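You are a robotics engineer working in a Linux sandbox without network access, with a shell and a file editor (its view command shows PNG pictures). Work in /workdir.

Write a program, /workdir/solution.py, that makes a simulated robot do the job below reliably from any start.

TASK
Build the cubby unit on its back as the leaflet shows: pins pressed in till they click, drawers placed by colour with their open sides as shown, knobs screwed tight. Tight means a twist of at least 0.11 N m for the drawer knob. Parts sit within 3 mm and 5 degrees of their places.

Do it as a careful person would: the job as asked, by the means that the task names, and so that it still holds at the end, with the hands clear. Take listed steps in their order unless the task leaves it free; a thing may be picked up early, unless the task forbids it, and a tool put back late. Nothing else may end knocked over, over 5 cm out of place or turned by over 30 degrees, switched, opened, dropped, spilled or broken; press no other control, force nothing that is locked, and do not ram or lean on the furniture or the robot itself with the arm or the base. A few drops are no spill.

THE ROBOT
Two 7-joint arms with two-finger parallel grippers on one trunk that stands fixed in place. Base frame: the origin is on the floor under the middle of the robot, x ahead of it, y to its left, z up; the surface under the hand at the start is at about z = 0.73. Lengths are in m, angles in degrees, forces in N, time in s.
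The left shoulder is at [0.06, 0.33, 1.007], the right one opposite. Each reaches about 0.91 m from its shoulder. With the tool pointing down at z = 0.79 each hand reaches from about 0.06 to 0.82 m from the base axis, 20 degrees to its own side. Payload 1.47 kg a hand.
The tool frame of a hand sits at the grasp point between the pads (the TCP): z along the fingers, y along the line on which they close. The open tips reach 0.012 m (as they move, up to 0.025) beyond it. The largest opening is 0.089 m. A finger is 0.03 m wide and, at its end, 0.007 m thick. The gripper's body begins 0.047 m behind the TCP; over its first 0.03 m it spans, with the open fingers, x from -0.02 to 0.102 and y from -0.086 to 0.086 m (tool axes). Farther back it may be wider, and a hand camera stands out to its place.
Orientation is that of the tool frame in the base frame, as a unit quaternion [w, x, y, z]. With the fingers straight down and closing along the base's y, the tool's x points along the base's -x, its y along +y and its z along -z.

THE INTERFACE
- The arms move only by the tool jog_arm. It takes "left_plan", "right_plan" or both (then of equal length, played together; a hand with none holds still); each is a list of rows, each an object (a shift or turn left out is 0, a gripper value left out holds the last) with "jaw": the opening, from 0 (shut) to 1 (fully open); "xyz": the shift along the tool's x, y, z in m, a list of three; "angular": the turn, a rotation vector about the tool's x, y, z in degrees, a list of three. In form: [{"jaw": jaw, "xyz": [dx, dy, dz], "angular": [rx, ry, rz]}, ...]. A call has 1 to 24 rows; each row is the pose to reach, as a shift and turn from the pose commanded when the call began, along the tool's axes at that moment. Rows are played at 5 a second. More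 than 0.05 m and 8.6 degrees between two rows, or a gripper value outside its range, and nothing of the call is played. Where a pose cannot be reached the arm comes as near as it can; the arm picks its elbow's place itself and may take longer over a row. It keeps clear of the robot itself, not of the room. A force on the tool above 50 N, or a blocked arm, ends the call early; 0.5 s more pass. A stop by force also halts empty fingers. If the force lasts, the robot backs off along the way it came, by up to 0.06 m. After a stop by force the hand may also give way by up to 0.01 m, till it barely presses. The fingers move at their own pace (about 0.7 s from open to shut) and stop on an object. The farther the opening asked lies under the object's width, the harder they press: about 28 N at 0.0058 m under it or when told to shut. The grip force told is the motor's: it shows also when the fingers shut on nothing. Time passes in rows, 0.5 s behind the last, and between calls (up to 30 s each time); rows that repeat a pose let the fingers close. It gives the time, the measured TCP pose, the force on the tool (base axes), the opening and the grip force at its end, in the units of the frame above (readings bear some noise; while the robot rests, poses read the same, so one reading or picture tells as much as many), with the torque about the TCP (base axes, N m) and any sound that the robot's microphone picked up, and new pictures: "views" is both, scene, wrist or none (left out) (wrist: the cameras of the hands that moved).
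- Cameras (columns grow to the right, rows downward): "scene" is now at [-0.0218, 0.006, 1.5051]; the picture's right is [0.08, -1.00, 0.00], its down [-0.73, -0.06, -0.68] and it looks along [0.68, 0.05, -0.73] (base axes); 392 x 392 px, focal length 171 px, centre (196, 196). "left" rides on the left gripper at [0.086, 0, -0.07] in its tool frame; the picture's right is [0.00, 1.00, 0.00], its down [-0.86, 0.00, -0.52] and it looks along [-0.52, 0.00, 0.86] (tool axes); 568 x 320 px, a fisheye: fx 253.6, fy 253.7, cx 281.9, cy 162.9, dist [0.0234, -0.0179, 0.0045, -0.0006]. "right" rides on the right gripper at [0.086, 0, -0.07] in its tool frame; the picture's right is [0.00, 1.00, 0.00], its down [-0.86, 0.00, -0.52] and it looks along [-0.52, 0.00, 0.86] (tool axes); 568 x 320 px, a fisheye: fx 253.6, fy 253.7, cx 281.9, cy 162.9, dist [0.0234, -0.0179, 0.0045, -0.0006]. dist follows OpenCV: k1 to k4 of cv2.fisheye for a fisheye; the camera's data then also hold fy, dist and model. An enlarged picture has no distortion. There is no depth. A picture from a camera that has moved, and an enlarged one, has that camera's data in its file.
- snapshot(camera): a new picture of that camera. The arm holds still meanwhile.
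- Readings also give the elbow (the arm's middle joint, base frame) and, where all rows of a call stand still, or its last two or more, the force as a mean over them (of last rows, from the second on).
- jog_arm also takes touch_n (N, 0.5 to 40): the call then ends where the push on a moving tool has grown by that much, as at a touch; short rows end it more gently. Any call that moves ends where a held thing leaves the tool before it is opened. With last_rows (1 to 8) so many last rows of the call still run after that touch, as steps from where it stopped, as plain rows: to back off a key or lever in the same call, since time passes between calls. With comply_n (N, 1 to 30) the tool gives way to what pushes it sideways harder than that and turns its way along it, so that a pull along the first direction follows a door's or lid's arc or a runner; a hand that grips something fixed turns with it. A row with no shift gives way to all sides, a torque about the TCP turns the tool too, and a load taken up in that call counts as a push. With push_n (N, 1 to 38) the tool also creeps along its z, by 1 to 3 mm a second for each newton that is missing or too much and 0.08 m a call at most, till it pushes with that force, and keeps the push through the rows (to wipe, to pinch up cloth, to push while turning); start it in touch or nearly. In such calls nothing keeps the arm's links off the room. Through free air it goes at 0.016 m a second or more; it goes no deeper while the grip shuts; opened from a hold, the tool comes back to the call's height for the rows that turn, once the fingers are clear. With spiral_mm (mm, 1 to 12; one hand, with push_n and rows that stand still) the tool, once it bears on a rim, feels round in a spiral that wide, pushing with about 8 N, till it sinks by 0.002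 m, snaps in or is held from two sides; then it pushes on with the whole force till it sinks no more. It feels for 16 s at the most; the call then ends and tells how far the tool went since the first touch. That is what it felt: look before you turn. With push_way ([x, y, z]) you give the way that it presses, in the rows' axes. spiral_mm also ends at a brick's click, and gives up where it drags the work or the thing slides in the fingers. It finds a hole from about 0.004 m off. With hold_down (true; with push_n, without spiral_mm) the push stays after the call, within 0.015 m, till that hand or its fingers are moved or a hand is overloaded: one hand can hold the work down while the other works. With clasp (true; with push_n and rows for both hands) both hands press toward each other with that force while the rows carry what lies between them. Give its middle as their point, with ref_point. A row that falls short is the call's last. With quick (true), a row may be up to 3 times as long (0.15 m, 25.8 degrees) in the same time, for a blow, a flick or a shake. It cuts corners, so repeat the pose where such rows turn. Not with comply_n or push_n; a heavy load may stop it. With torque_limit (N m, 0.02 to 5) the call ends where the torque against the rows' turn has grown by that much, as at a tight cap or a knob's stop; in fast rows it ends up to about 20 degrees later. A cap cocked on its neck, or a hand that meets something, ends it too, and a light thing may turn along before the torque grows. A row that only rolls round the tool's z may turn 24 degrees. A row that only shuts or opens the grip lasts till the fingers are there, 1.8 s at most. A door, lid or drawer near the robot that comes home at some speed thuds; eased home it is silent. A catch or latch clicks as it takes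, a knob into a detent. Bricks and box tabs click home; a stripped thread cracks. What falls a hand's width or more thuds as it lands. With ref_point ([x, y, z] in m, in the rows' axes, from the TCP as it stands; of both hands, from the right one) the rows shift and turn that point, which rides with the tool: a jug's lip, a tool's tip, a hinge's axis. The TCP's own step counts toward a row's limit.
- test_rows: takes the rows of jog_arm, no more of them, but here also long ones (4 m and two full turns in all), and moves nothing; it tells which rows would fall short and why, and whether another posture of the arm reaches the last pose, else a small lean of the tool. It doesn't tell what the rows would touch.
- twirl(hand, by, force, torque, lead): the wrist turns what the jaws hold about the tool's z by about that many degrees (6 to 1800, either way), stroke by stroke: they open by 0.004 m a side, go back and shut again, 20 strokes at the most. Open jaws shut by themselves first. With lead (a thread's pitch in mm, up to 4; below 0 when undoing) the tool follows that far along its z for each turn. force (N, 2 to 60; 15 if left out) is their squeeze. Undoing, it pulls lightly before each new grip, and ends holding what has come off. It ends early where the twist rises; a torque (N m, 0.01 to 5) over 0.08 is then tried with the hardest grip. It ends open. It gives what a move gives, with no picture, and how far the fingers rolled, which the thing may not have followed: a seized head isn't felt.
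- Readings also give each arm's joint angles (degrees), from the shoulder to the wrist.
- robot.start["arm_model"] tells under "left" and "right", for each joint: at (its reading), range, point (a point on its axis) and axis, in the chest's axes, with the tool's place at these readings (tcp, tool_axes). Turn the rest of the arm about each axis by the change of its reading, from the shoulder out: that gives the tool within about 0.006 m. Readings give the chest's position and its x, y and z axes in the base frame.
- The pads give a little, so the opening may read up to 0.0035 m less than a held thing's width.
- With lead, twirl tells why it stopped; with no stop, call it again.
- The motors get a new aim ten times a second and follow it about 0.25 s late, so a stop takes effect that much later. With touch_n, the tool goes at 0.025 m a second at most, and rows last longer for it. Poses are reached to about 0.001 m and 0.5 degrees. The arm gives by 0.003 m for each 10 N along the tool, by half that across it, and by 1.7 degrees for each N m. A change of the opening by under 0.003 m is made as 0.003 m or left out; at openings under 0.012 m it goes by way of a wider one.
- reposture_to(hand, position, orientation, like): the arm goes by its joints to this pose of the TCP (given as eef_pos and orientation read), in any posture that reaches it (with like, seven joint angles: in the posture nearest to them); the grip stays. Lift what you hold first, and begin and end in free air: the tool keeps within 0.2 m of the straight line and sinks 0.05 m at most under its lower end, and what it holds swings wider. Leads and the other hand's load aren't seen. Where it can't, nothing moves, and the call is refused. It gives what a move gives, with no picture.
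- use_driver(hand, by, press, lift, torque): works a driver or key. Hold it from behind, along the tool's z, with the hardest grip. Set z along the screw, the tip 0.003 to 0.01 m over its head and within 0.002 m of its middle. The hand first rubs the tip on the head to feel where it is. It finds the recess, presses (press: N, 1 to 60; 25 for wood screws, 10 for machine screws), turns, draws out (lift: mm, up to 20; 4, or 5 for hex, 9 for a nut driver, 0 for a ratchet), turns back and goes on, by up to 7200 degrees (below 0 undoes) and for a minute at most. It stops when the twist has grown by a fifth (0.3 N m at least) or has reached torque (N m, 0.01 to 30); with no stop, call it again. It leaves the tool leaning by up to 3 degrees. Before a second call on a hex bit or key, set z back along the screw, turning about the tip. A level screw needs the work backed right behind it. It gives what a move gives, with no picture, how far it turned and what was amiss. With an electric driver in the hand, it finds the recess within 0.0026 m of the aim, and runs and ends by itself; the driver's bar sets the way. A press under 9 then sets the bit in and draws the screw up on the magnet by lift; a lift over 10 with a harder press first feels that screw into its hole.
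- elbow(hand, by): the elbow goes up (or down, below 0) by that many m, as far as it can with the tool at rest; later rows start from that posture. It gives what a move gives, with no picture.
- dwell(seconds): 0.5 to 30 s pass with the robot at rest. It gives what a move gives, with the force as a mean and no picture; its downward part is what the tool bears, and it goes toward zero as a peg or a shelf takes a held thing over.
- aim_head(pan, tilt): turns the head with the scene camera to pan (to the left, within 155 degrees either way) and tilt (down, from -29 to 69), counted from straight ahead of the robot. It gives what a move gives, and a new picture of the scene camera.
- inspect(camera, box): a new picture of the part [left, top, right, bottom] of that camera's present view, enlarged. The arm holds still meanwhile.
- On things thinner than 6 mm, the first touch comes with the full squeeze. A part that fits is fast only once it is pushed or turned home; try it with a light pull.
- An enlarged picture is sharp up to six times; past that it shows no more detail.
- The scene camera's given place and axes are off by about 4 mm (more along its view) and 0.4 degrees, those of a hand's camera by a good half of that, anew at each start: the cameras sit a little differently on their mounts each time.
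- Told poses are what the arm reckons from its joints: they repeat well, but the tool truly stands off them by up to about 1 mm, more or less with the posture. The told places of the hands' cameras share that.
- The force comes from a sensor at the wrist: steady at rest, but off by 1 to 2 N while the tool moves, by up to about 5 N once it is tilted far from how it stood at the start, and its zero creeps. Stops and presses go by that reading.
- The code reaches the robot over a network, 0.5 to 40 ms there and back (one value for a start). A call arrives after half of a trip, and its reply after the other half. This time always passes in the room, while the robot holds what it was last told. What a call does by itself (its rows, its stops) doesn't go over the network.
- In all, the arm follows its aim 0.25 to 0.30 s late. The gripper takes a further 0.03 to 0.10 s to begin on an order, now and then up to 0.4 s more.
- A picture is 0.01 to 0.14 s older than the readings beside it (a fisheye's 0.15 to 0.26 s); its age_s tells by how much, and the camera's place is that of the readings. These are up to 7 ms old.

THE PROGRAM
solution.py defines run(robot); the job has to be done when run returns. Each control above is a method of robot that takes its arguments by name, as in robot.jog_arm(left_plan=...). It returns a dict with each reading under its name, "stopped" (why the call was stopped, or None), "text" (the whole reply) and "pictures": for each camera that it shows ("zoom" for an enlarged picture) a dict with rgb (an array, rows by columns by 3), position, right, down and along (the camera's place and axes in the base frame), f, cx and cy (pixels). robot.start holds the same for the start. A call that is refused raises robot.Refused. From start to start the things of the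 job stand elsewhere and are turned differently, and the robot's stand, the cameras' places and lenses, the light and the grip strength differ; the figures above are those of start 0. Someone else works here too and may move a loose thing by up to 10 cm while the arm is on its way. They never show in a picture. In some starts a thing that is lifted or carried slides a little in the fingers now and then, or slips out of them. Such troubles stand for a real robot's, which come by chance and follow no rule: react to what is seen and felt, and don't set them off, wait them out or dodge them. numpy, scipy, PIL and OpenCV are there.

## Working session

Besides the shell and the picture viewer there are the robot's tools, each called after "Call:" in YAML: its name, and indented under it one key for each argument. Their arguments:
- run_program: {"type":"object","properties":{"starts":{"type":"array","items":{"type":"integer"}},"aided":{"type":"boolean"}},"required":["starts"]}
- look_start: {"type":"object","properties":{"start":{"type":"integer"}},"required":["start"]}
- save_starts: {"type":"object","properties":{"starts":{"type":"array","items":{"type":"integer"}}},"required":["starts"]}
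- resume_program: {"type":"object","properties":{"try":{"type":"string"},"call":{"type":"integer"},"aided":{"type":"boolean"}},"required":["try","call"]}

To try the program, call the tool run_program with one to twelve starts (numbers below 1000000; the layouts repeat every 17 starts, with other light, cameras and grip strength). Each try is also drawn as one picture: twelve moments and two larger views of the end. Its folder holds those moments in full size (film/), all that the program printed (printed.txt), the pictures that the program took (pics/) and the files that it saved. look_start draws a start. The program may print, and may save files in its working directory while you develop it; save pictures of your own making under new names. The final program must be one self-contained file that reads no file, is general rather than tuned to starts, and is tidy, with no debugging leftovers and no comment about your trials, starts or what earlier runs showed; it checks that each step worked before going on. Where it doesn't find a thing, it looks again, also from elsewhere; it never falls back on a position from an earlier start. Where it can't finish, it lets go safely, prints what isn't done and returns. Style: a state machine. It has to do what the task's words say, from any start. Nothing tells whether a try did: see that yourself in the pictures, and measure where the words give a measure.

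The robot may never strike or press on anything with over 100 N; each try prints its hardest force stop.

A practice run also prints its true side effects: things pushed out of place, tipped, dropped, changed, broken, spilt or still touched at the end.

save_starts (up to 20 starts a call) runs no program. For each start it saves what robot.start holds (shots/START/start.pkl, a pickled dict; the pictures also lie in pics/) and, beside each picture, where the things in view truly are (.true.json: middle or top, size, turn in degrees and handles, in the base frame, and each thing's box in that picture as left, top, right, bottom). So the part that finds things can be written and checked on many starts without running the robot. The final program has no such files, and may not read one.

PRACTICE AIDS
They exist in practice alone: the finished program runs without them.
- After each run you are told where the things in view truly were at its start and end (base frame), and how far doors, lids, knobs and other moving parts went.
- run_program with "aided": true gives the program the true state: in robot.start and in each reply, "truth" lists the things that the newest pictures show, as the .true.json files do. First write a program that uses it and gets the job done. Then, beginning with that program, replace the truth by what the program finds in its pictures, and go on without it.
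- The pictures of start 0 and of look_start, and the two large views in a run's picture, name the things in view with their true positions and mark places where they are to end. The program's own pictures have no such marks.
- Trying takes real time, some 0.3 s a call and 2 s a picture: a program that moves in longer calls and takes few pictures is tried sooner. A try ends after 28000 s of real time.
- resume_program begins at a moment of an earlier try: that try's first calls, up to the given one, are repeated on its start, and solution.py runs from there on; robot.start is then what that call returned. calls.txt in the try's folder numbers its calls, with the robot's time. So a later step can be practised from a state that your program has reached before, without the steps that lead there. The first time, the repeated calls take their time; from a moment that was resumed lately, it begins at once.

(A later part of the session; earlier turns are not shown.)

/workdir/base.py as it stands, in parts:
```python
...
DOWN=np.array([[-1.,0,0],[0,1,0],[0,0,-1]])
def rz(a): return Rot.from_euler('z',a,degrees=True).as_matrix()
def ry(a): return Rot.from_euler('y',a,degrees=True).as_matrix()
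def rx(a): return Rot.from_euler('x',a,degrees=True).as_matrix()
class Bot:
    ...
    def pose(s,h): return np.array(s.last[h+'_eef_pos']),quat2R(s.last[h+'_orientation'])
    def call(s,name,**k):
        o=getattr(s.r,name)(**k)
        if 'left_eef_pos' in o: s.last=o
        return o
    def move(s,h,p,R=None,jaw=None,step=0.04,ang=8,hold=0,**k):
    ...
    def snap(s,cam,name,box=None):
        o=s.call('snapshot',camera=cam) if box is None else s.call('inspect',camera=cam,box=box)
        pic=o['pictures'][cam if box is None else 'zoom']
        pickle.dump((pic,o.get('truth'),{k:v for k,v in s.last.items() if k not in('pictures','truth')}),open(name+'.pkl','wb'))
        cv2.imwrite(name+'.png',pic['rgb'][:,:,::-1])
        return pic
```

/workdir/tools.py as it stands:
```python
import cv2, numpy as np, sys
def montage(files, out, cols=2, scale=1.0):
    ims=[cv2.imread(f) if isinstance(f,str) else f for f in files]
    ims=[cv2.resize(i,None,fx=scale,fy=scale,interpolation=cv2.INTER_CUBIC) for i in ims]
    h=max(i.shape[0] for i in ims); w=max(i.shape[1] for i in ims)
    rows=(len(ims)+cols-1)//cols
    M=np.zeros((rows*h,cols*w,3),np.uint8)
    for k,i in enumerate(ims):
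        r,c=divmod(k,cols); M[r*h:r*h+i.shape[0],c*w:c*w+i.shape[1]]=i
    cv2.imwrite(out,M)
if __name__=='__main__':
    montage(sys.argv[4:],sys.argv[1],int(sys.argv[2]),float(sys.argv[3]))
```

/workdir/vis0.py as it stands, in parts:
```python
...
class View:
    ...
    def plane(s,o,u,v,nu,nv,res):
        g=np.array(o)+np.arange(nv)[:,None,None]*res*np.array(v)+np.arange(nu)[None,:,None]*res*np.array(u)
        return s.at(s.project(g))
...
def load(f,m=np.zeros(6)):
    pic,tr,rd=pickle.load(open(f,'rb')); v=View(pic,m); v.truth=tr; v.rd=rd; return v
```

View /workdir/tmp/b.png

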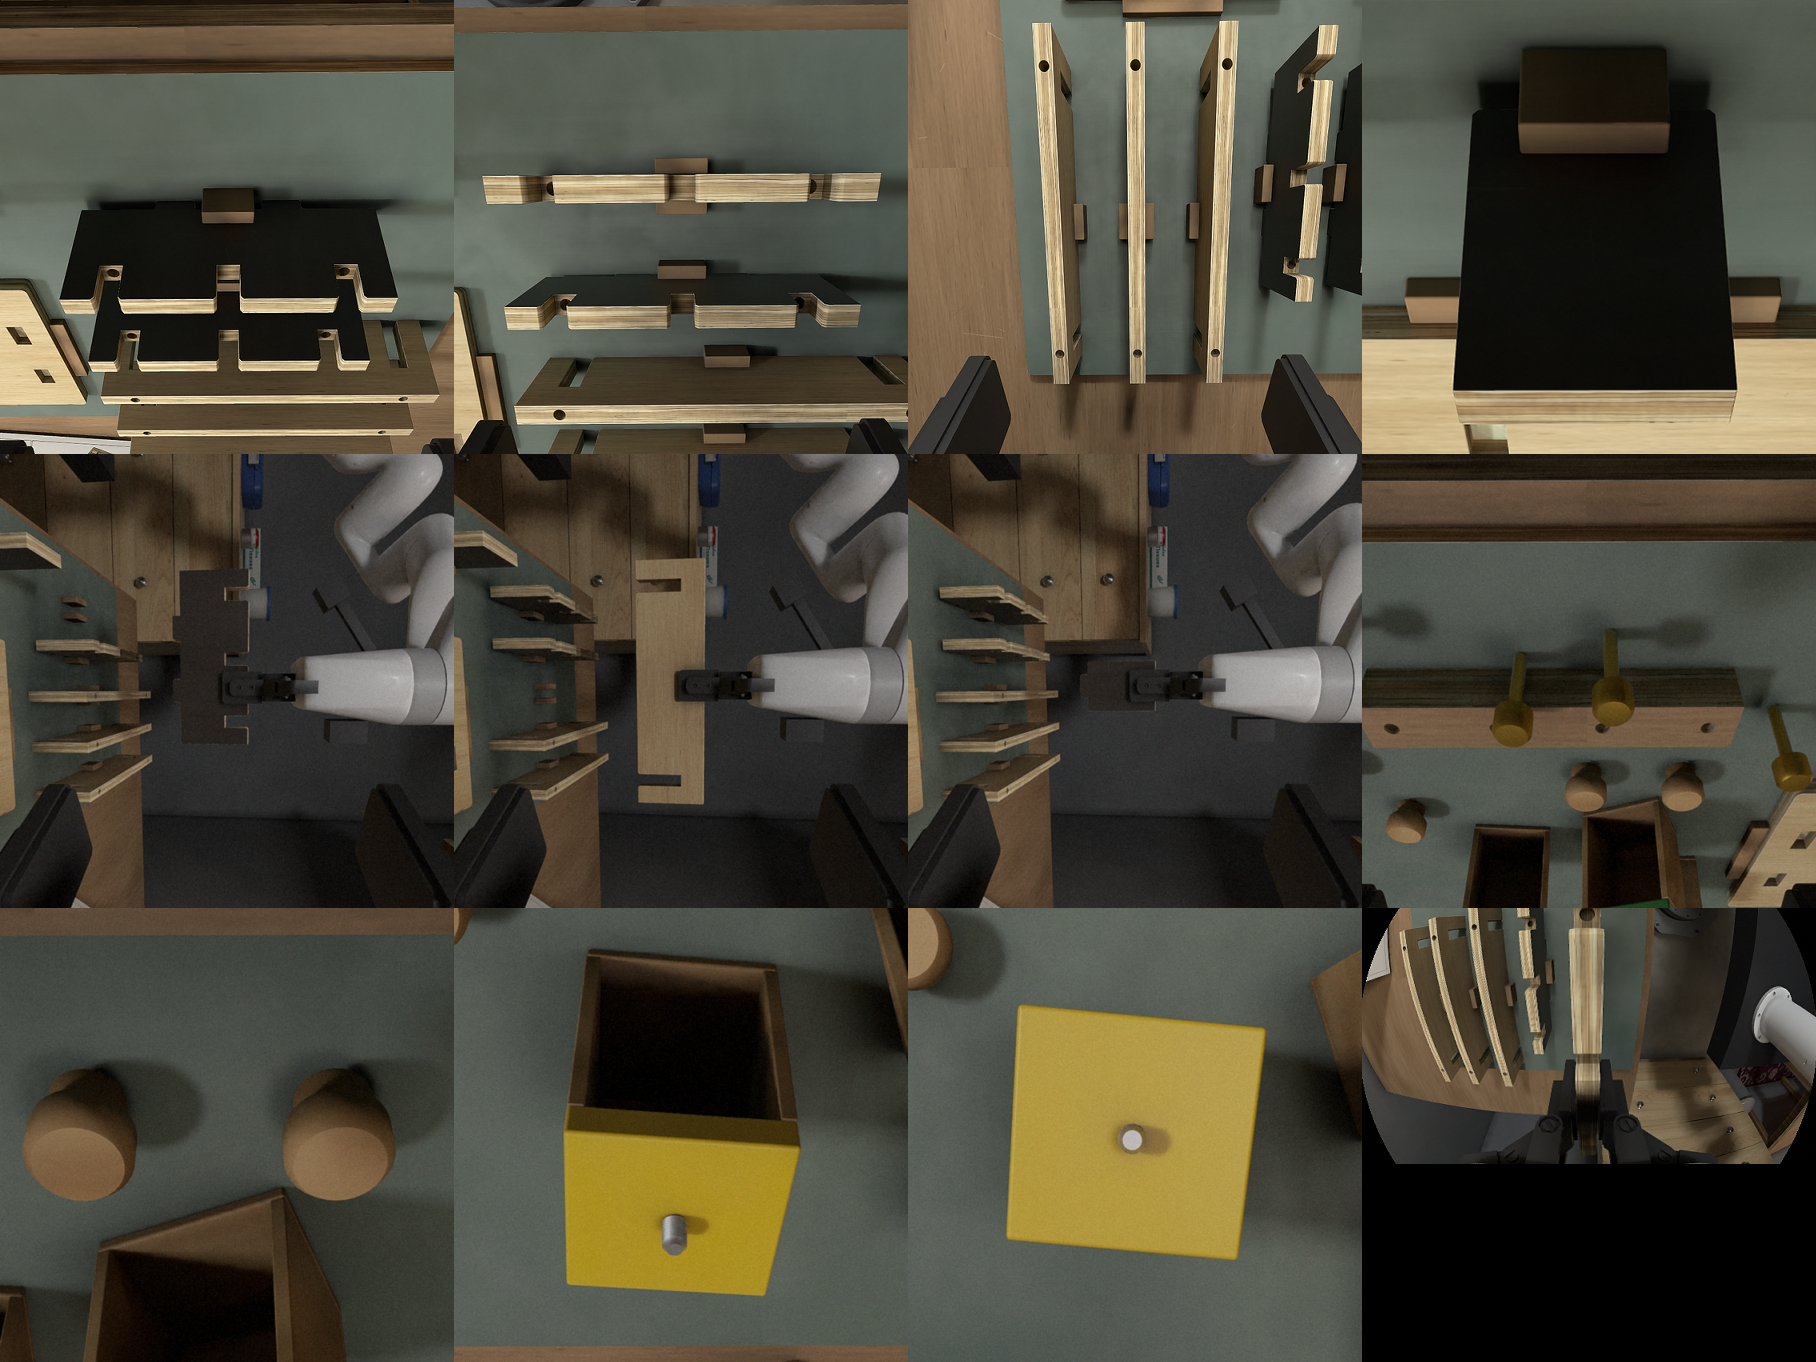

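```bash
cd /workdir; cat > m2.py <<'E'
from vis0 import *
from tools import montage
def grid(im,res,step=0.01):
    im=np.clip(255*(im/255)**0.6,0,255).astype(np.uint8)[...,::-1].copy(); k=step/res
    for i in range(int(im.shape[1]/k)+1):
        cv2.line(im,(int(i*k),0),(int(i*k),6 if i%5 else 14),(0,0,255),1)
    for i in range(int(im.shape[0]/k)+1):
        cv2.line(im,(0,int(i*k)),(6 if i%5 else 14,int(i*k)),(0,0,255),1)
    return im
d='runs/006_start0/'
L=[]
for n in ['side','shelf','div']:
    v=load(d+n+'_held.pkl')
    L.append(grid(v.plane([0.40,0.144,1.2],[1,0,0],[0,0,-1],600,600,0.0005),0.0005))
m=np.array([0.5,-1.5,-1.5,-5.5,-1.7,3.4])*1e-3
v=load(d+'side_f.pkl',m); L.append(grid(v.plane([0.434,0.37,0.85],[0,-1,0],[0,0,-1],600,360,1/3000),1/3000))
v=load(d+'div_f.pkl',m); L.append(grid(v.plane([0.424,0.05,0.83],[0,-1,0],[0,0,-1],600,600,1/6000),1/6000))
v=load(d+'pins.pkl'); L.append(grid(v.plane([0.399,-0.20,0.81],[0,-1,0],[0,0,-1],600,600,1/6000),1/6000))
montage(L,'tmp/a.png',3,1)
E
python3 m2.py
```

```text
(no output)
```

View /workdir/tmp/a.png

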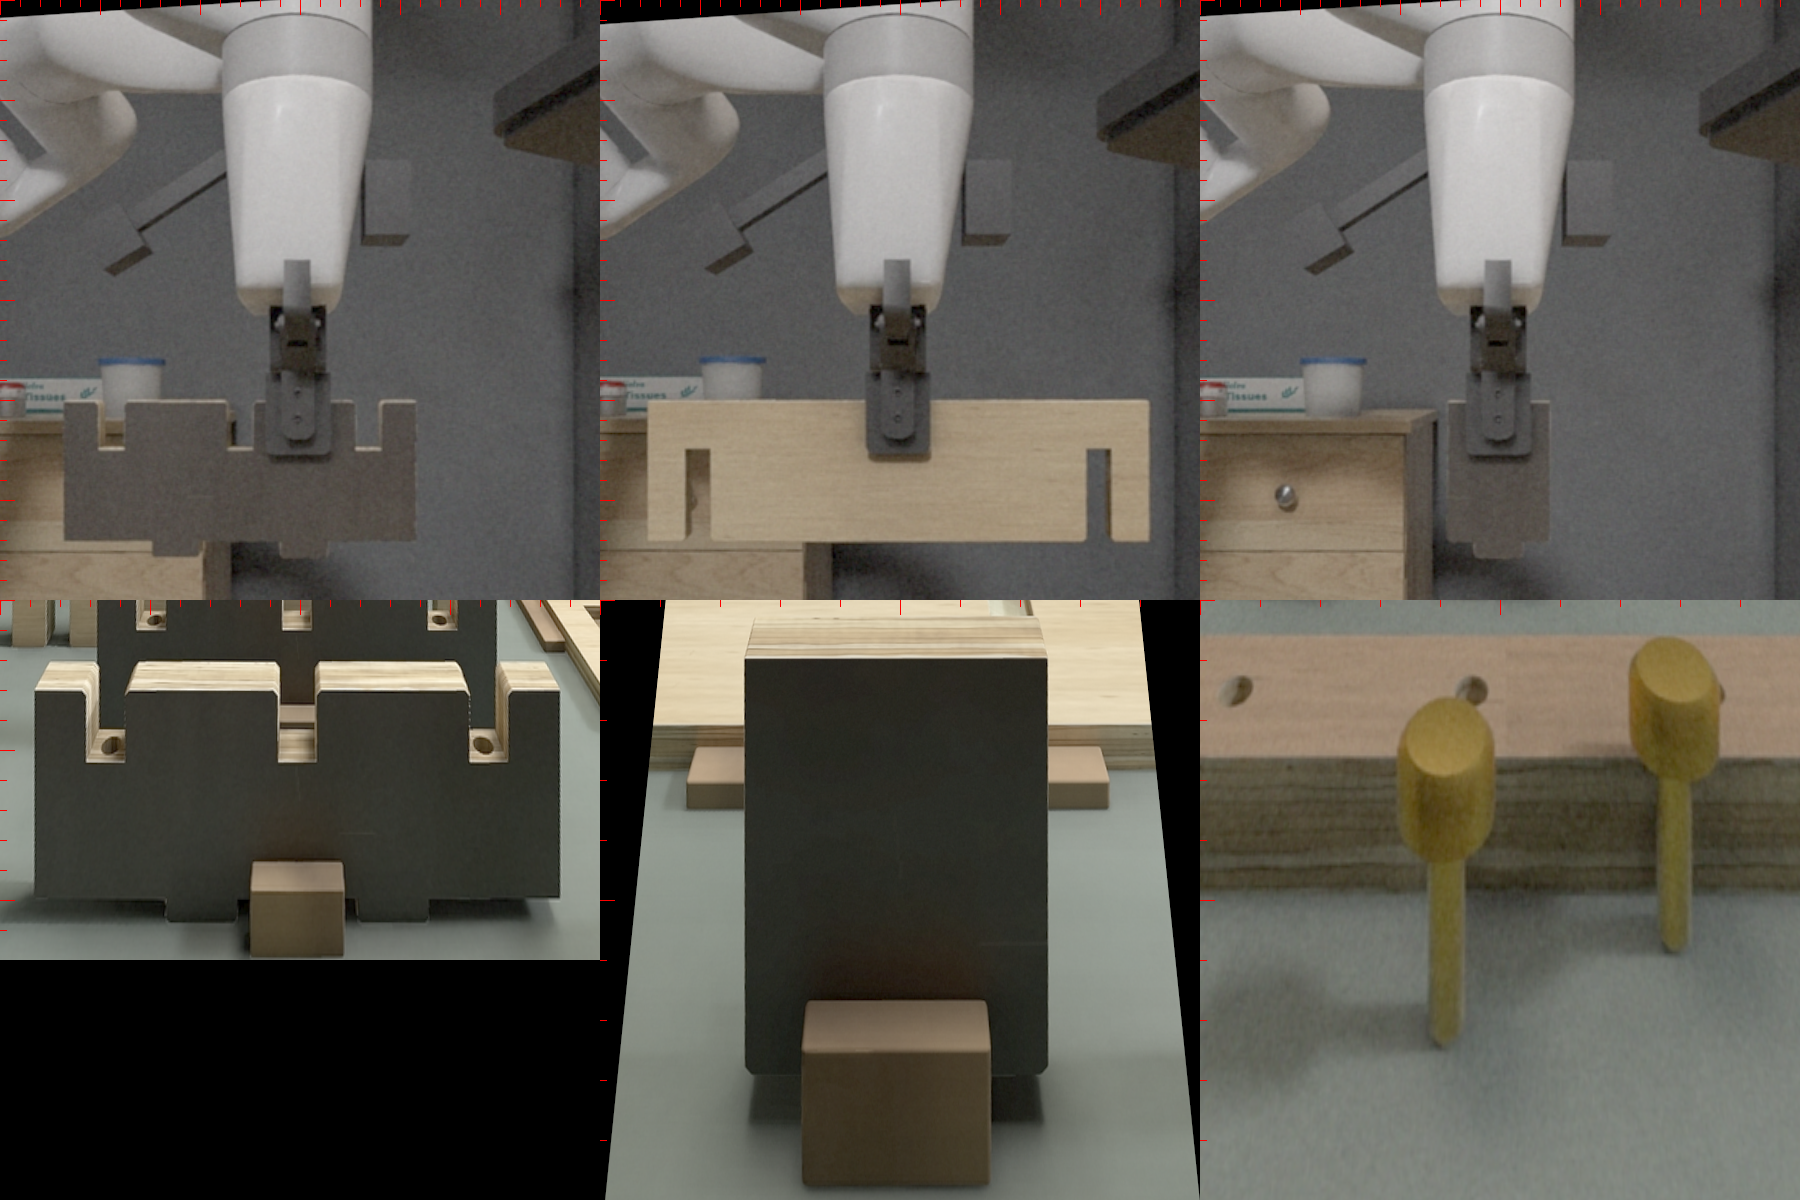

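```bash
cd /workdir
cat > ex.py <<'E'
def tip(w): return np.interp(w,[0,.0137,.0268,.04,.0532,.0708,.0888],[.0243,.0255,.0254,.0242,.0227,.0186,.0124])
def exact(b,h,p,R,**k):
    b.move(h,p,R,hold=2,**k); e0=b.pose(h)[0]-p
    b.move(h,p,R,hold=2); e1=b.pose(h)[0]-p
    print('   err',(e0*1e3).round(1),(e1*1e3).round(1),Rot.from_matrix(b.pose(h)[1]@R.T).as_rotvec(degrees=True).round(2))
def rel(b,h,d,step=0.04,**k):
    return b.move(h,b.pose(h)[0]+d,None,step=step,**k)
def tell(b,h,o,tag):
    extra=[l for l in o['text'].split('\n') if not l.startswith(('left_','right_','chest','head','t:','left joints','right joints'))]
    print(tag,o['t'],o[h+'_eef_pos'],o[h+'_contact_force'],o[h+'_moment'],o[h+'_grip_width'],extra)
C=np.array([0.59,0,0.754])
def panel(b,src,dst,yaw,lift,name):
    h='left'
    top=src[2]; z=top-0.008
    b.move(h,[src[0],src[1],0.90],rz(90)@DOWN,jaw=0.35)
    exact(b,h,np.array([src[0],src[1],z]),rz(90)@DOWN)
    o=rel(b,h,np.zeros(3),jaw=0,hold=2); tell(b,h,o,name+' grip')
    b.move(h,[src[0],src[1],0.915],None)
    b.move(h,[dst[0],dst[1],0.915],rz(yaw)@DOWN)
    zf=0.824-0.008
    exact(b,h,np.array([dst[0],dst[1],zf+lift+0.004]),rz(yaw)@DOWN)
    o=rel(b,h,np.array([0,0,-lift-0.007]),step=0.004,touch_n=8); tell(b,h,o,name+' down')
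    if o[h+'_eef_pos'][2]>zf+0.001:
        o=b.call('jog_arm',left_plan=[{}]*4,push_n=12,spiral_mm=4); tell(b,h,o,name+' spiral')
    o=rel(b,h,np.zeros(3),jaw=0.3,hold=1)
    b.move(h,[dst[0],dst[1],0.90],None)
def run(robot):
    b=Bot(robot)
    o=b.move('right',[0.40,-0.35,1.05],DOWN)
    panel(b,[0.44,0.27,0.82],C+[0,-0.1,0],180,0.008,'sideR')
    panel(b,[0.50,0.27,0.82],C+[0,0.1,0],180,0.008,'sideL')
    panel(b,[0.56,0.3,0.812],C+[-0.064,0,0],90,0.070,'sh1')
    panel(b,[0.62,0.3,0.812],C+[0,0,0],90,0.070,'sh2')
    panel(b,[0.68,0.3,0.812],C+[0.064,0,0],90,0.070,'sh3')
    b.move('left',[0.59,0.05,0.98],rz(90)@DOWN,hold=2)
    b.snap('left','unit',[284-140,0,284+140,280])
    print([t for t in b.last['truth'] if 'side' in t['name'] or 'shelf' in t['name']])
E
cat base.py ex.py > solution.py
```

```text
(no output)
```

Call:
run_program:
  starts: [0]
  aided: true

```text
start 0: the program ran to its end; ended at 106 s after 59 calls; force stops 0; side effects: none; picture: runs/007_start0/film.png
truly, at the start (base frame, m): side panel middle [0.44, 0.27, 0.781], turned 0.0 degrees; side panel middle [0.5, 0.27, 0.781], turned 0.0 degrees; shelf board middle [0.56, 0.3, 0.777], turned -90.0 degrees; shelf board middle [0.62, 0.3, 0.777], turned -90.0 degrees; shelf board middle [0.68, 0.3, 0.777], turned -90.0 degrees; divider middle [0.43, 0.095, 0.781], turned 0.0 degrees; divider middle [0.43, 0.0, 0.781], turned 0.0 degrees; divider middle [0.43, -0.095, 0.781], turned 0.0 degrees; small red drawer middle [0.805, -0.258, 0.756], turned 91.0 degrees; small yellow drawer middle [0.58, -0.305, 0.786], turned -95.0 degrees; small blue drawer middle [0.627, -0.192, 0.786], turned 92.0 degrees; small green drawer middle [0.553, -0.22, 0.786],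 turned -68.0 degrees; drawer knob middle [0.495, -0.195, 0.753], turned -90.0 degrees; locking pin middle [0.443, -0.156, 0.766], turned -131.0 degrees; drawer knob middle [0.495, -0.251, 0.753], turned -90.0 degrees; locking pin middle [0.399, -0.24, 0.766], turned -117.0 degrees
truly, at the end (base frame, m): side panel middle [0.59, -0.1, 0.785], turned 90.0 degrees; side panel middle [0.59, 0.1, 0.785], turned 90.0 degrees; shelf board middle [0.526, 0.0, 0.789], turned -90.0 degrees; shelf board middle [0.59, 0.0, 0.789], turned -90.0 degrees; shelf board middle [0.654, 0.0, 0.789], turned -90.0 degrees; divider middle [0.43, 0.095, 0.781], turned 0.0 degrees; divider middle [0.43, 0.0, 0.781], turned 0.0 degrees; divider middle [0.43, -0.095, 0.781], turned 0.0 degrees; small red drawer middle [0.805, -0.258, 0.756], turned 91.0 degrees; small yellow drawer middle [0.58, -0.305, 0.786], turned -95.0 degrees; small blue drawer middle [0.627, -0.192, 0.786], turned 92.0 degrees; small green drawer middle [0.553, -0.22, 0.786], turned -68.0 degrees; drawer knob middle [0.495, -0.195, 0.753], turned -90.0 degrees; locking pin middle [0.443, -0.156, 0.766], turned -131.0 degrees; drawer knob middle [0.495, -0.251, 0.753], turned -90.0 degrees; locking pin middle [0.399, -0.24, 0.766], turned -117.0 degrees
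11, 0.0] 0.012 []
   err [-0.2  0.6  0. ] [ 0.2 -0.4  0.3] [-0.16 -0.32 -0.4 ]
sideL grip 25.9 [0.5002, 0.2696, 0.8123] [-0.4, 0.1, 0.3] [-0.01, 0.03, 0.0] 0.012 []
   err [-0.2 -0.4  0. ] [ 0.  -0.5  0.3] [ 0.11 -0.    0.  ]
stopped stopped in row 4 (left hand): the force on the tool changed by as much as was asked; the commanded pose now lies on the row's line, as far along as the tool got
sideL down 34.2 [0.5911, 0.0991, 0.8243] [-0.1, 0.0, 0.4] [0.01, -0.03, 0.01] 0.012 ["stopped in row 4 (left hand): the force on the tool changed by as much as was asked; the commanded pose now lies on the row's line, as far along as the tool got"]
sideL spiral 39.2 [0.5911, 0.1023, 0.8161] [0.5, -0.8, 0.2] [-0.03, 0.02, -0.02] 0.012 ['the left tool went since the first touch: [0.0004, 0.0027, -0.008]', 'stopped in row 4 (left hand): it sank and bears again, or is held from two sides; the commanded pose is now the measured one']
   err [0.3 0.9 0.3] [ 0.3 -0.2  0.3] [ 0.24 -0.08  0.08]
sh1 grip 48.5 [0.5602, 0.2998, 0.8042] [-0.4, 0.0, -0.1] [-0.01, -0.01, -0.01] 0.012 []
   err [-1.6 -1.3 -0.3] [1.  0.3 0.8] [-0.16  0.    0.16]
sh1 down 60.4 [0.5269, -0.0004, 0.8163] [-1.6, 0.5, 3.3] [0.15, 0.04, 0.08] 0.012 []
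   err [ 0.6  1.  -0.6] [-0.6  0.   0.5] [ 0.16 -0.16 -0.08]
sh2 grip 69.7 [0.6195, 0.3, 0.8044] [0.1, 0.0, -0.1] [-0.01, -0.04, 0.02] 0.012 []
   err [-0.4  0.6 -0.4] [ 0.8 -0.5  0.5] [0.24 0.08 0.16]
sh2 down 80.1 [0.5909, -0.0002, 0.8164] [-2.2, 1.8, 4.8] [-0.02, 0.07, -0.02] 0.012 []
   err [-0.2 -1.   0.5] [-0.5 -0.2 -0.5] [ 0.    0.   -0.16]
sh3 grip 89.6 [0.6799, 0.2997, 0.8034] [-0.2, 0.4, 0.2] [-0.04, -0.02, 0.0] 0.012 []
   err [ 0.1 -0.7 -1.5] [-0.3  0.2  0.4] [-0.08  0.08  0.16]
sh3 down 101.4 [0.6544, 0.0003, 0.8153] [-0.8, 0.4, 1.8] [0.03, -0.01, 0.01] 0.012 []
[{'name': 'side panel', 'centre': [0.59, -0.1, 0.785], 'size': [0.012, 0.176, 0.078], 'yaw': 90.0, 'tilt': 0, 'foot_top_z': [0.746, 0.824]}, {'name': 'side panel', 'centre': [0.59, 0.1, 0.785], 'size': [0.012, 0.176, 0.078], 'yaw': 90.0, 'tilt': 0, 'foot_top_z': [0.746, 0.824]}, {'name': 'shelf board', 'centre': [0.526, 0.0, 0.789], 'size': [0.25, 0.012, 0.07], 'yaw': -90.0, 'tilt': 0, 'foot_top_z': [0.754, 0.824]}, {'name': 'shelf board', 'centre': [0.59, 0.0, 0.789], 'size': [0.25, 0.012, 0.07], 'yaw': -90.0, 'tilt': 0, 'foot_top_z': [0.754, 0.824]}, {'name': 'shelf board', 'centre': [0.654, 0.0, 0.789], 'size': [0.25, 0.012, 0.07], 'yaw': -90.0, 'tilt': 0, 'foot_top_z': [0.754, 0.824]}]
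```

```bash
cd /workdir; cut -c1-420 $(ls -d runs/* | tail -1)/printed.txt | grep -v ^stopped
```

```text
   err [ 0.6 -0.1  0.4] [-0.5  0.  -0.6] [-0.08 -0.08  0.  ]
sideR grip 8.4 [0.4395, 0.27, 0.8114] [0.1, 0.2, 0.0] [-0.02, 0.01, 0.0] 0.012 []
   err [-0.7 -0.4 -1.3] [ 0.5 -0.4  0.2] [-0.11  0.11 -0.23]
sideR down 16.5 [0.591, -0.0997, 0.8156] [1.4, 0.6, 2.5] [-0.01, 0.11, 0.0] 0.012 []
   err [-0.2  0.6  0. ] [ 0.2 -0.4  0.3] [-0.16 -0.32 -0.4 ]
sideL grip 25.9 [0.5002, 0.2696, 0.8123] [-0.4, 0.1, 0.3] [-0.01, 0.03, 0.0] 0.012 []
   err [-0.2 -0.4  0. ] [ 0.  -0.5  0.3] [ 0.11 -0.    0.  ]
sideL down 34.2 [0.5911, 0.0991, 0.8243] [-0.1, 0.0, 0.4] [0.01, -0.03, 0.01] 0.012 ["stopped in row 4 (left hand): the force on the tool changed by as much as was asked; the commanded pose now lies on the row's line, as far along as the tool got"]
sideL spiral 39.2 [0.5911, 0.1023, 0.8161] [0.5, -0.8, 0.2] [-0.03, 0.02, -0.02] 0.012 ['the left tool went since the first touch: [0.0004, 0.0027, -0.008]', 'stopped in row 4 (left hand): it sank and bears again, or is held from two sides; the commanded pose is now the measured one']
   err [0.3 0.9 0.3] [ 0.3 -0.2  0.3] [ 0.24 -0.08  0.08]
sh1 grip 48.5 [0.5602, 0.2998, 0.8042] [-0.4, 0.0, -0.1] [-0.01, -0.01, -0.01] 0.012 []
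   err [-1.6 -1.3 -0.3] [1.  0.3 0.8] [-0.16  0.    0.16]
sh1 down 60.4 [0.5269, -0.0004, 0.8163] [-1.6, 0.5, 3.3] [0.15, 0.04, 0.08] 0.012 []
   err [ 0.6  1.  -0.6] [-0.6  0.   0.5] [ 0.16 -0.16 -0.08]
sh2 grip 69.7 [0.6195, 0.3, 0.8044] [0.1, 0.0, -0.1] [-0.01, -0.04, 0.02] 0.012 []
   err [-0.4  0.6 -0.4] [ 0.8 -0.5  0.5] [0.24 0.08 0.16]
sh2 down 80.1 [0.5909, -0.0002, 0.8164] [-2.2, 1.8, 4.8] [-0.02, 0.07, -0.02] 0.012 []
   err [-0.2 -1.   0.5] [-0.5 -0.2 -0.5] [ 0.    0.   -0.16]
sh3 grip 89.6 [0.6799, 0.2997, 0.8034] [-0.2, 0.4, 0.2] [-0.04, -0.02, 0.0] 0.012 []
   err [ 0.1 -0.7 -1.5] [-0.3  0.2  0.4] [-0.08  0.08  0.16]
sh3 down 101.4 [0.6544, 0.0003, 0.8153] [-0.8, 0.4, 1.8] [0.03, -0.01, 0.01] 0.012 []
[{'name': 'side panel', 'centre': [0.59, -0.1, 0.785], 'size': [0.012, 0.176, 0.078], 'yaw': 90.0, 'tilt': 0, 'foot_top_z': [0.746, 0.824]}, {'name': 'side panel', 'centre': [0.59, 0.1, 0.785], 'size': [0.012, 0.176, 0.078], 'yaw': 90.0, 'tilt': 0, 'foot_top_z': [0.746, 0.824]}, {'name': 'shelf board', 'centre': [0.526, 0.0, 0.789], 'size': [0.25, 0.012, 0.07], 'yaw': -90.0, 'tilt': 0, 'foot_top_z': [0.754, 0.824]}, 
```

```bash
cd /workdir; cat >> base.py <<'E'
_log=open('log.txt','w')
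def print(*a):
    _log.write(' '.join(map(str,a))+'\n'); _log.flush()
np.set_printoptions(suppress=True,linewidth=200)
E
python3 - <<'E'
s=open('/workdir/ex.py').read()
s=s[:s.index('def run(robot)')].replace("extra=[l for","extra=[l[:150] for")
s+='''
def pin(b,src,dst,yaw0,yaw1):
    h='right'; R=rz(yaw0)@DOWN
    z=0.79+0.0255-0.012
    b.move(h,[src[0],src[1],0.93],R,jaw=0.4)
    exact(b,h,np.array([src[0],src[1],z]),R)
    o=rel(b,h,np.zeros(3),jaw=0,hold=2); tell(b,h,o,'pin grip')
    b.move(h,[src[0],src[1],0.92],None,hold=2)
    b.snap(h,'pinhand')
    b.move(h,[dst[0],dst[1],0.92],rz(yaw1)@DOWN)
    zf=0.824+0.0255
    exact(b,h,np.array([dst[0],dst[1],zf+0.036+0.004]),rz(yaw1)@DOWN)
    b.snap(h,'pinhand2',[282-60,140,282+60,260])
    o=rel(b,h,np.array([0,0,-0.043]),step=0.004,touch_n=4); tell(b,h,o,' down')
    if o[h+'_eef_pos'][2]>zf+0.03:
        o=b.call('jog_arm',right_plan=[{}]*4,push_n=6,spiral_mm=4); tell(b,h,o,' spiral')
    for n in [8,12,16,22]:
        o=rel(b,h,np.array([0,0,-0.015]),step=0.002,touch_n=n); tell(b,h,o,' push%d'%n)
    o=rel(b,h,np.zeros(3),jaw=0.35,hold=1)
    b.move(h,[dst[0],dst[1],0.93],None)
def run(robot):
    b=Bot(robot)
    for p in [[0.5,0.2,0.95],[0.5,0.2,0.9],[0.501,0.2,0.9],[0.501,0.202,0.9]]:
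        p=np.array(p); b.move('left',p,rz(90)@DOWN); L=[b.pose('left')[0]-p]
        for k in range(4): b.call('dwell',seconds=0.5); L.append(b.pose('left')[0]-p)
        print((np.array(L)*1e3).round(1).tolist())
    b.move('left',[0.4,0.3,1.0],rz(90)@DOWN)
    pin(b,[0.443,-0.156],C+[-0.064,-0.1,0],-90,-90)
    pin(b,[0.399,-0.24],C+[0.064,-0.1,0],-90,-90)
    b.move('right',[0.4,-0.3,1.0],rz(-90)@DOWN)
    panel(b,[0.43,0.095,0.82],C+[0.032,0.0333,0],180,0.078,'d1')
    panel(b,[0.43,0.0,0.82],C+[0.032,-0.0333,0],180,0.078,'d2')
    panel(b,[0.43,-0.095,0.82],C+[-0.032,-0.0333,0],180,0.078,'d3')
    b.move('left',[0.4,0.3,1.0],rz(90)@DOWN)
    h='right'
    for src,yaw,dst in [([0.553,-0.22],-68,[-0.032,-0.0667,0]),([0.58,-0.305],-95,[0.032,0,0])]:
        R=rz(yaw+90)@DOWN if yaw<-90 else rz(yaw+90-180)@DOWN
        if yaw>-90: b.move(h,[src[0],src[1],0.95],rz(-80)@DOWN)
        else: b.move(h,[0.55,-0.2,0.95],rz(-90)@DOWN)
        b.move(h,[src[0],src[1],0.95],R,jaw=0.75)
        exact(b,h,np.array([*src,0.822+0.0227-0.009]),R)
        o=rel(b,h,np.zeros(3),jaw=0,hold=2); tell(b,h,o,'drawer grip')
        b.move(h,[src[0],src[1],0.95],None,hold=2)
        b.snap(h,'drhand')
        R=rz(-90-yaw)@R; d=C+dst
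        b.move(h,[d[0],d[1],0.95],R)
        zf=0.834+0.0227-0.009
        exact(b,h,np.array([d[0],d[1],zf+0.074]),R)
        o=rel(b,h,np.array([0,0,-0.077]),step=0.005,touch_n=6); tell(b,h,o,' down')
        if o[h+'_eef_pos'][2]>zf+0.003:
            o=b.call('jog_arm',right_plan=[{}]*4,push_n=6,spiral_mm=4); tell(b,h,o,' spiral')
            o=rel(b,h,np.array([0,0,-0.07]),step=0.005,touch_n=6); tell(b,h,o,' down')
        o=rel(b,h,np.zeros(3),jaw=0.68,hold=1)
        b.move(h,[d[0],d[1],0.95],None)
    b.move('right',[0.59,-0.1,0.98],rz(-90)@DOWN,hold=2,jaw=1)
    b.snap('right','unit',[284-140,0,284+140,280])
    print([(t['name'],t['centre'],t['yaw']) for t in b.last['truth']])
'''
open('/workdir/ex.py','w').write(s)
E
cat base.py ex.py > solution.py
```

```text
(no output)
```

Call:
resume_program:
  try: "runs/007_start0"
  call: 58
  aided: true

```text
start 0: the program ran to its end; ended at 313 s after 121 calls; force stops 0; side effects: none; picture: runs/008_start0/film.png
truly, at the start (base frame, m): side panel middle [0.44, 0.27, 0.781], turned 0.0 degrees; side panel middle [0.5, 0.27, 0.781], turned 0.0 degrees; shelf board middle [0.56, 0.3, 0.777], turned -90.0 degrees; shelf board middle [0.62, 0.3, 0.777], turned -90.0 degrees; shelf board middle [0.68, 0.3, 0.777], turned -90.0 degrees; divider middle [0.43, 0.095, 0.781], turned 0.0 degrees; divider middle [0.43, 0.0, 0.781], turned 0.0 degrees; divider middle [0.43, -0.095, 0.781], turned 0.0 degrees; small red drawer middle [0.805, -0.258, 0.756], turned 91.0 degrees; small yellow drawer middle [0.58, -0.305, 0.786], turned -95.0 degrees; small blue drawer middle [0.627, -0.192, 0.786], turned 92.0 degrees; small green drawer middle [0.553, -0.22, 0.786], turned -68.0 degrees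; drawer knob middle [0.495, -0.195, 0.753], turned -90.0 degrees; locking pin middle [0.443, -0.156, 0.766], turned -131.0 degrees; drawer knob middle [0.495, -0.251, 0.753], turned -90.0 degrees; locking pin middle [0.399, -0.24, 0.766], turned -117.0 degrees
truly, at the end (base frame, m): side panel middle [0.591, -0.1, 0.785], turned 90.0 degrees; side panel middle [0.59, 0.1, 0.785], turned 90.0 degrees; shelf board middle [0.527, 0.0, 0.789], turned -90.0 degrees; shelf board middle [0.59, 0.0, 0.789], turned -90.0 degrees; shelf board middle [0.654, 0.0, 0.789], turned -90.0 degrees; divider middle [0.622, 0.034, 0.785], turned 90.0 degrees; divider middle [0.623, -0.033, 0.785], turned 90.0 degrees; divider middle [0.558, -0.033, 0.785], turned 90.0 degrees; small red drawer middle [0.805, -0.258, 0.756], turned 91.0 degrees; small yellow drawer middle [0.622, 0.001, 0.798], turned -90.0 degrees; small blue drawer middle [0.627, -0.192, 0.786], turned 92.0 degrees; small green drawer middle [0.559, -0.067, 0.798], turned -90.0 degrees; drawer knob middle [0.495, -0.195, 0.753], turned -90.0 degrees; locking pin middle [0.527, -0.1, 0.812], turned -130.0 degrees; drawer knob middle [0.495, -0.251, 0.753], turned -90.0 degrees; locking pin middle [0.655, -0.099, 0.813], turned -118.0 degrees
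```

```bash
cd /workdir; cut -c1-520 $(ls -d runs/* | tail -1)/log.txt | grep -v ^stopped | sed "s/the force on the tool changed by as much as was asked.*/TOUCH/"
```

```text
[[0.2, 0.1, 0.9], [0.3, 0.0, 0.9], [0.3, 0.0, 0.9], [0.3, 0.0, 0.9], [0.3, 0.0, 0.9]]
[[0.3, -0.1, 0.6], [0.0, 0.0, 0.3], [0.0, 0.0, 0.3], [0.0, 0.0, 0.3], [0.0, 0.0, 0.3]]
[[0.0, 0.2, 0.5], [-0.1, 0.2, 0.4], [-0.1, 0.2, 0.4], [-0.1, 0.2, 0.4], [-0.1, 0.2, 0.4]]
[[-0.5, 0.0, -1.0], [-0.5, -0.1, -1.0], [-0.5, -0.1, -1.0], [-0.5, -0.1, -1.0], [-0.5, -0.1, -1.0]]
   err [0.5 0.2 0. ] [-0.5  0.3  0.1] [ 0.   -0.16 -0.  ]
pin grip 136.1 [0.4425, -0.1557, 0.8036] [0.1, 0.2, -0.1] [-0.01, 0.04, -0.01] 0.0161 []
   err [-0.7 -0.1  0.7] [ 0.  -0.3 -0.2] [ 0.08  0.24 -0.  ]
 down 143.0 [0.5258, -0.1, 0.871] [0.7, 0.2, -2.2] [-0.03, 0.02, -0.01] 0.0161 ["stopped in row 7 (right hand): TOUCH
 push8 145.1 [0.5268, -0.1001, 0.8639] [0.4, 0.0, -0.4] [0.0, 0.04, 0.0] 0.0161 ["stopped in row 8 (right hand): TOUCH
 push12 146.8 [0.527, -0.0995, 0.8624] [0.4, 0.2, -0.2] [0.01, -0.03, 0.0] 0.0161 ["stopped in row 6 (right hand): TOUCH
 push16 148.9 [0.527, -0.0994, 0.8524] [-2.1, -0.7, 7.8] [0.01, 0.11, 0.0] 0.0161 []
 push22 151.1 [0.5276, -0.0993, 0.8494] [-0.1, -0.4, 1.2] [0.01, 0.01, -0.01] 0.0161 ['heard: snap', "stopped in row 8 (right hand): TOUCH
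   err [0.2 0.3 0.3] [-1.  -0.6 -0.7] [ 0.  0. -0.]
pin grip 161.0 [0.398, -0.2405, 0.8028] [0.2, -0.1, -0.3] [0.02, 0.0, -0.01] 0.0161 []
   err [-0.2  0.8 -0.3] [ 0.6 -0.3 -0.6] [-0.16 -0.   -0.  ]
 down 170.6 [0.6544, -0.1001, 0.8709] [0.0, -0.1, 0.1] [0.0, 0.01, 0.0] 0.0161 ["stopped in row 7 (right hand): TOUCH
 push8 172.8 [0.655, -0.1002, 0.8629] [0.4, 0.2, 0.4] [-0.02, 0.01, 0.0] 0.0161 ["stopped in row 8 (right hand): TOUCH
 push12 174.6 [0.6552, -0.1002, 0.8619] [0.4, 0.1, -0.1] [0.0, -0.03, -0.01] 0.0161 ["stopped in row 7 (right hand): TOUCH
 push16 176.8 [0.6548, -0.0999, 0.8527] [-1.3, -0.7, 7.7] [0.0, 0.04, 0.0] 0.0161 []
 push22 178.9 [0.6554, -0.1, 0.8493] [-9.9, -2.6, 24.7] [-0.1, 0.38, 0.04] 0.0161 ['heard: snap']
   err [-0.2  1.1  0.5] [ 0.2 -0.4 -0.9] [ 0.16 -0.    0.32]
d1 grip 190.6 [0.4302, 0.0946, 0.8111] [-0.2, -0.1, 0.3] [0.0, -0.01, 0.0] 0.012 []
   err [0.1 0.3 0. ] [0.1 0.2 0.1] [-0.11  0.11  0.  ]
d1 down 198.8 [0.6219, 0.0334, 0.8847] [0.1, -0.3, 0.1] [0.04, 0.0, 0.0] 0.012 ["stopped in row 7 (left hand): TOUCH
d1 spiral 208.6 [0.6234, 0.0316, 0.8231] [-0.5, 0.0, 0.6] [-0.03, 0.0, 0.0] 0.012 ['the left tool went since the first touch: [0.0014, -0.0019, -0.0614]', 'stopped in row 4 (left hand): it sank and bears again, or is held from two sides; the commanded pose is now the measured one']
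   err [ 1.2 -0.   0.9] [-0.9 -0.1 -0.2] [ 0.16 -0.    0.4 ]
d2 grip 219.6 [0.4296, -0.0002, 0.8118] [-0.1, 0.1, 0.2] [-0.01, -0.04, 0.01] 0.012 []
   err [ 0.2  0.4 -0.2] [ 0.1  0.5 -0.4] [0.11 0.11 0.23]
d2 down 227.8 [0.6225, -0.033, 0.8851] [-0.2, -0.2, 0.0] [0.02, -0.03, 0.01] 0.012 ["stopped in row 7 (left hand): TOUCH
d2 spiral 234.1 [0.6238, -0.0352, 0.8236] [-0.2, -0.1, 0.7] [-0.01, -0.04, 0.01] 0.012 ['the left tool went since the first touch: [0.0012, -0.0019, -0.0614]', 'stopped in row 4 (left hand): it sank and bears again, or is held from two sides; the commanded pose is now the measured one']
   err [ 0.1 -0.4 -0.4] [ 0.  -0.4 -0.4] [ 0.    0.   -0.32]
d3 grip 243.4 [0.43, -0.0952, 0.8126] [-0.1, 0.0, 0.2] [0.01, -0.04, 0.01] 0.012 []
   err [-0.2  0.5 -0.2] [-0.1  0.5 -0.3] [ 0.    0.34 -0.11]
d3 down 251.5 [0.5588, -0.0333, 0.8861] [-0.4, -0.2, -0.1] [0.02, -0.07, 0.0] 0.012 ["stopped in row 6 (left hand): TOUCH
d3 spiral 258.9 [0.5605, -0.0312, 0.8245] [-0.6, -0.1, 1.1] [0.03, -0.08, 0.01] 0.012 ['the left tool went since the first touch: [0.0013, 0.0023, -0.0614]', 'stopped in row 4 (left hand): it sank and bears again, or is held from two sides; the commanded pose is now the measured one']
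   err [-0.1  0.4 -0.8] [-0.2  0.2  0.4] [ 0.02 -0.11 -0.1 ]
drawer grip 275.3 [0.5532, -0.2203, 0.8363] [0.4, 0.1, -0.4] [0.02, 0.05, -0.01] 0.0528 []
   err [-0.6  0.2  0.4] [ 0.3  0.3 -0.1] [ 0.    0.   -0.34]
 down 284.5 [0.5583, -0.0666, 0.8481] [0.1, -0.2, 0.0] [0.06, 0.02, -0.01] 0.0528 ["stopped in row 16 (right hand): TOUCH
   err [ 0.1  1.  -0.5] [ 0.1 -0.1  0.5] [ 0.11 -0.12 -0.04]
drawer grip 296.9 [0.5801, -0.305, 0.836] [-0.1, -0.3, 0.0] [0.05, 0.04, 0.0] 0.0528 []
   err [-0.6 -0.4 -0.5] [ 0.5  0.5 -0.1] [0.23 0.23 0.11]
 down 306.9 [0.6224, 0.0006, 0.848] [-0.2, -0.2, 0.5] [0.01, 0.0, -0.01] 0.0528 ["stopped in row 16 (right hand): TOUCH
[('side panel', [0.591, -0.1, 0.785], 90.0), ('side panel', [0.59, 0.1, 0.785], 90.0), ('shelf board', [0.527, 0.0, 0.789], -90.0), ('shelf board', [0.59, 0.0, 0.789], -90.0), ('shelf board', [0.654, 0.0, 0.789], -90.0), ('divider', [0.622, 0.034, 0.785], 90.0), ('divider', [0.623, -0.033, 0.785], 90.0), ('divider', [0.558, -0.033, 0.785], 90.0), ('small red drawer', [0.805, -0.258, 0.756], 91.0), ('small yellow drawer', [0.622, 0.001, 0.798], -90.0), ('small blue drawer', [0.627, -0.192, 0.786], 92.0), ('small gre
```

```bash
cd /workdir
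tail -2 runs/008_start0/calls.txt
python3 - <<'E'
s=open('/workdir/ex.py').read()
s=s[:s.index('def run(robot)')]
s+='''
def run(robot):
    b=Bot(robot)
    h='right'
    for src,dst,lead,tq in [([0.495,-0.251],[0.6222,0.0005],1.0,0.14),([0.495,-0.195],[0.5586,-0.0667],1.25,0.2)]:
        R=rz(-180+30)@DOWN if False else rz(-90)@DOWN
        b.move(h,[src[0],src[1],0.95],R,jaw=0.45)
        b.move(h,np.array([*src,0.747+0.0254]),R,hold=1)
        o=rel(b,h,np.zeros(3),jaw=0,hold=2); tell(b,h,o,'knob grip')
        b.move(h,[src[0],src[1],0.92],None,hold=2)
        b.snap(h,'knhand')
        b.move(h,[dst[0],dst[1],0.92],R)
        zf=0.834+0.005+0.0254
        exact(b,h,np.array([*dst,zf+0.013]),R)
        o=rel(b,h,np.array([0,0,-0.015]),step=0.003,touch_n=4); tell(b,h,o,' down')
        o=b.call('jog_arm',right_plan=[dict(angular=[0,0,8*i]) for i in range(1,9)],push_n=4); tell(b,h,o,' start')
        for k in range(4):
            o=b.call('twirl',hand=h,by=900,force=15,torque=tq,lead=lead); tell(b,h,o,' twirl'); print(o['text'].split('\\n')[-3:],o['right_joint angles'])
            if o['stopped']: break
        b.snap(h,'kn_on%d'%(lead*100))
        b.move(h,[dst[0],dst[1],0.95],None,jaw=0.45)
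        b.move(h,[0.55,-0.1,0.95],rz(-90)@DOWN)
    b.move('left',[0.55,0.15,1.0],rz(90)@DOWN,hold=3)
    b.move('right',[0.45,-0.2,1.0],DOWN)
    b.move('right',[0.60,-0.12,1.0],rx(85)@ry(25)@DOWN,hold=3)
    for j in [1,0.65,0.35,0.14]:
        b.move('left',[0.55,0.15,1.0],rz(90)@DOWN,hold=2,jaw=j)
        b.snap('right','prof%d'%(j*100),[282-130,10,282+130,270])
    print([(t['name'],t['centre'],t['yaw']) for t in b.last['truth']])
'''
open('/workdir/ex.py','w').write(s)
E
cat base.py ex.py > solution.py
```

```text
178 312.9 s jog_arm
179 312.9 s inspect
```

Call:
resume_program:
  try: "runs/008_start0"
  call: 178
  aided: true

```text
start 0: the program ran to its end; ended at 656 s after 43 calls; force stops 0; side effects: none; picture: runs/009_start0/film.png
truly, at the start (base frame, m): side panel middle [0.44, 0.27, 0.781], turned 0.0 degrees; side panel middle [0.5, 0.27, 0.781], turned 0.0 degrees; shelf board middle [0.56, 0.3, 0.777], turned -90.0 degrees; shelf board middle [0.62, 0.3, 0.777], turned -90.0 degrees; shelf board middle [0.68, 0.3, 0.777], turned -90.0 degrees; divider middle [0.43, 0.095, 0.781], turned 0.0 degrees; divider middle [0.43, 0.0, 0.781], turned 0.0 degrees; divider middle [0.43, -0.095, 0.781], turned 0.0 degrees; small red drawer middle [0.805, -0.258, 0.756], turned 91.0 degrees; small yellow drawer middle [0.58, -0.305, 0.786], turned -95.0 degrees; small blue drawer middle [0.627, -0.192, 0.786], turned 92.0 degrees; small green drawer middle [0.553, -0.22, 0.786], turned -68.0 degrees; drawer knob middle [0.495, -0.195, 0.753], turned -90.0 degrees; locking pin middle [0.443, -0.156, 0.766], turned -131.0 degrees; drawer knob middle [0.495, -0.251, 0.753], turned -90.0 degrees; locking pin middle [0.399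, -0.24, 0.766], turned -117.0 degrees
truly, at the end (base frame, m): side panel middle [0.59, -0.1, 0.785], turned 90.0 degrees; side panel middle [0.59, 0.1, 0.785], turned 90.0 degrees; shelf board middle [0.526, 0.0, 0.789], turned -90.0 degrees; shelf board middle [0.591, 0.0, 0.789], turned -90.0 degrees; shelf board middle [0.654, 0.0, 0.789], turned -90.0 degrees; divider middle [0.622, 0.034, 0.785], turned 90.0 degrees; divider middle [0.623, -0.033, 0.785], turned 90.0 degrees; divider middle [0.558, -0.033, 0.785], turned 90.0 degrees; small red drawer middle [0.805, -0.258, 0.756], turned 91.0 degrees; small yellow drawer middle [0.622, 0.001, 0.798], turned -89.0 degrees; small blue drawer middle [0.627, -0.192, 0.786], turned 92.0 degrees; small green drawer middle [0.558, -0.067, 0.798], turned -88.0 degrees; drawer knob middle [0.558, -0.067, 0.845], turned -88.0 degrees; locking pin middle [0.526, -0.1, 0.812], turned -131.0 degrees; drawer knob middle [0.622, 0.001, 0.845], turned -89.0 degrees; locking pin middle [0.654, -0.1, 0.813], turned -118.0 degrees
```

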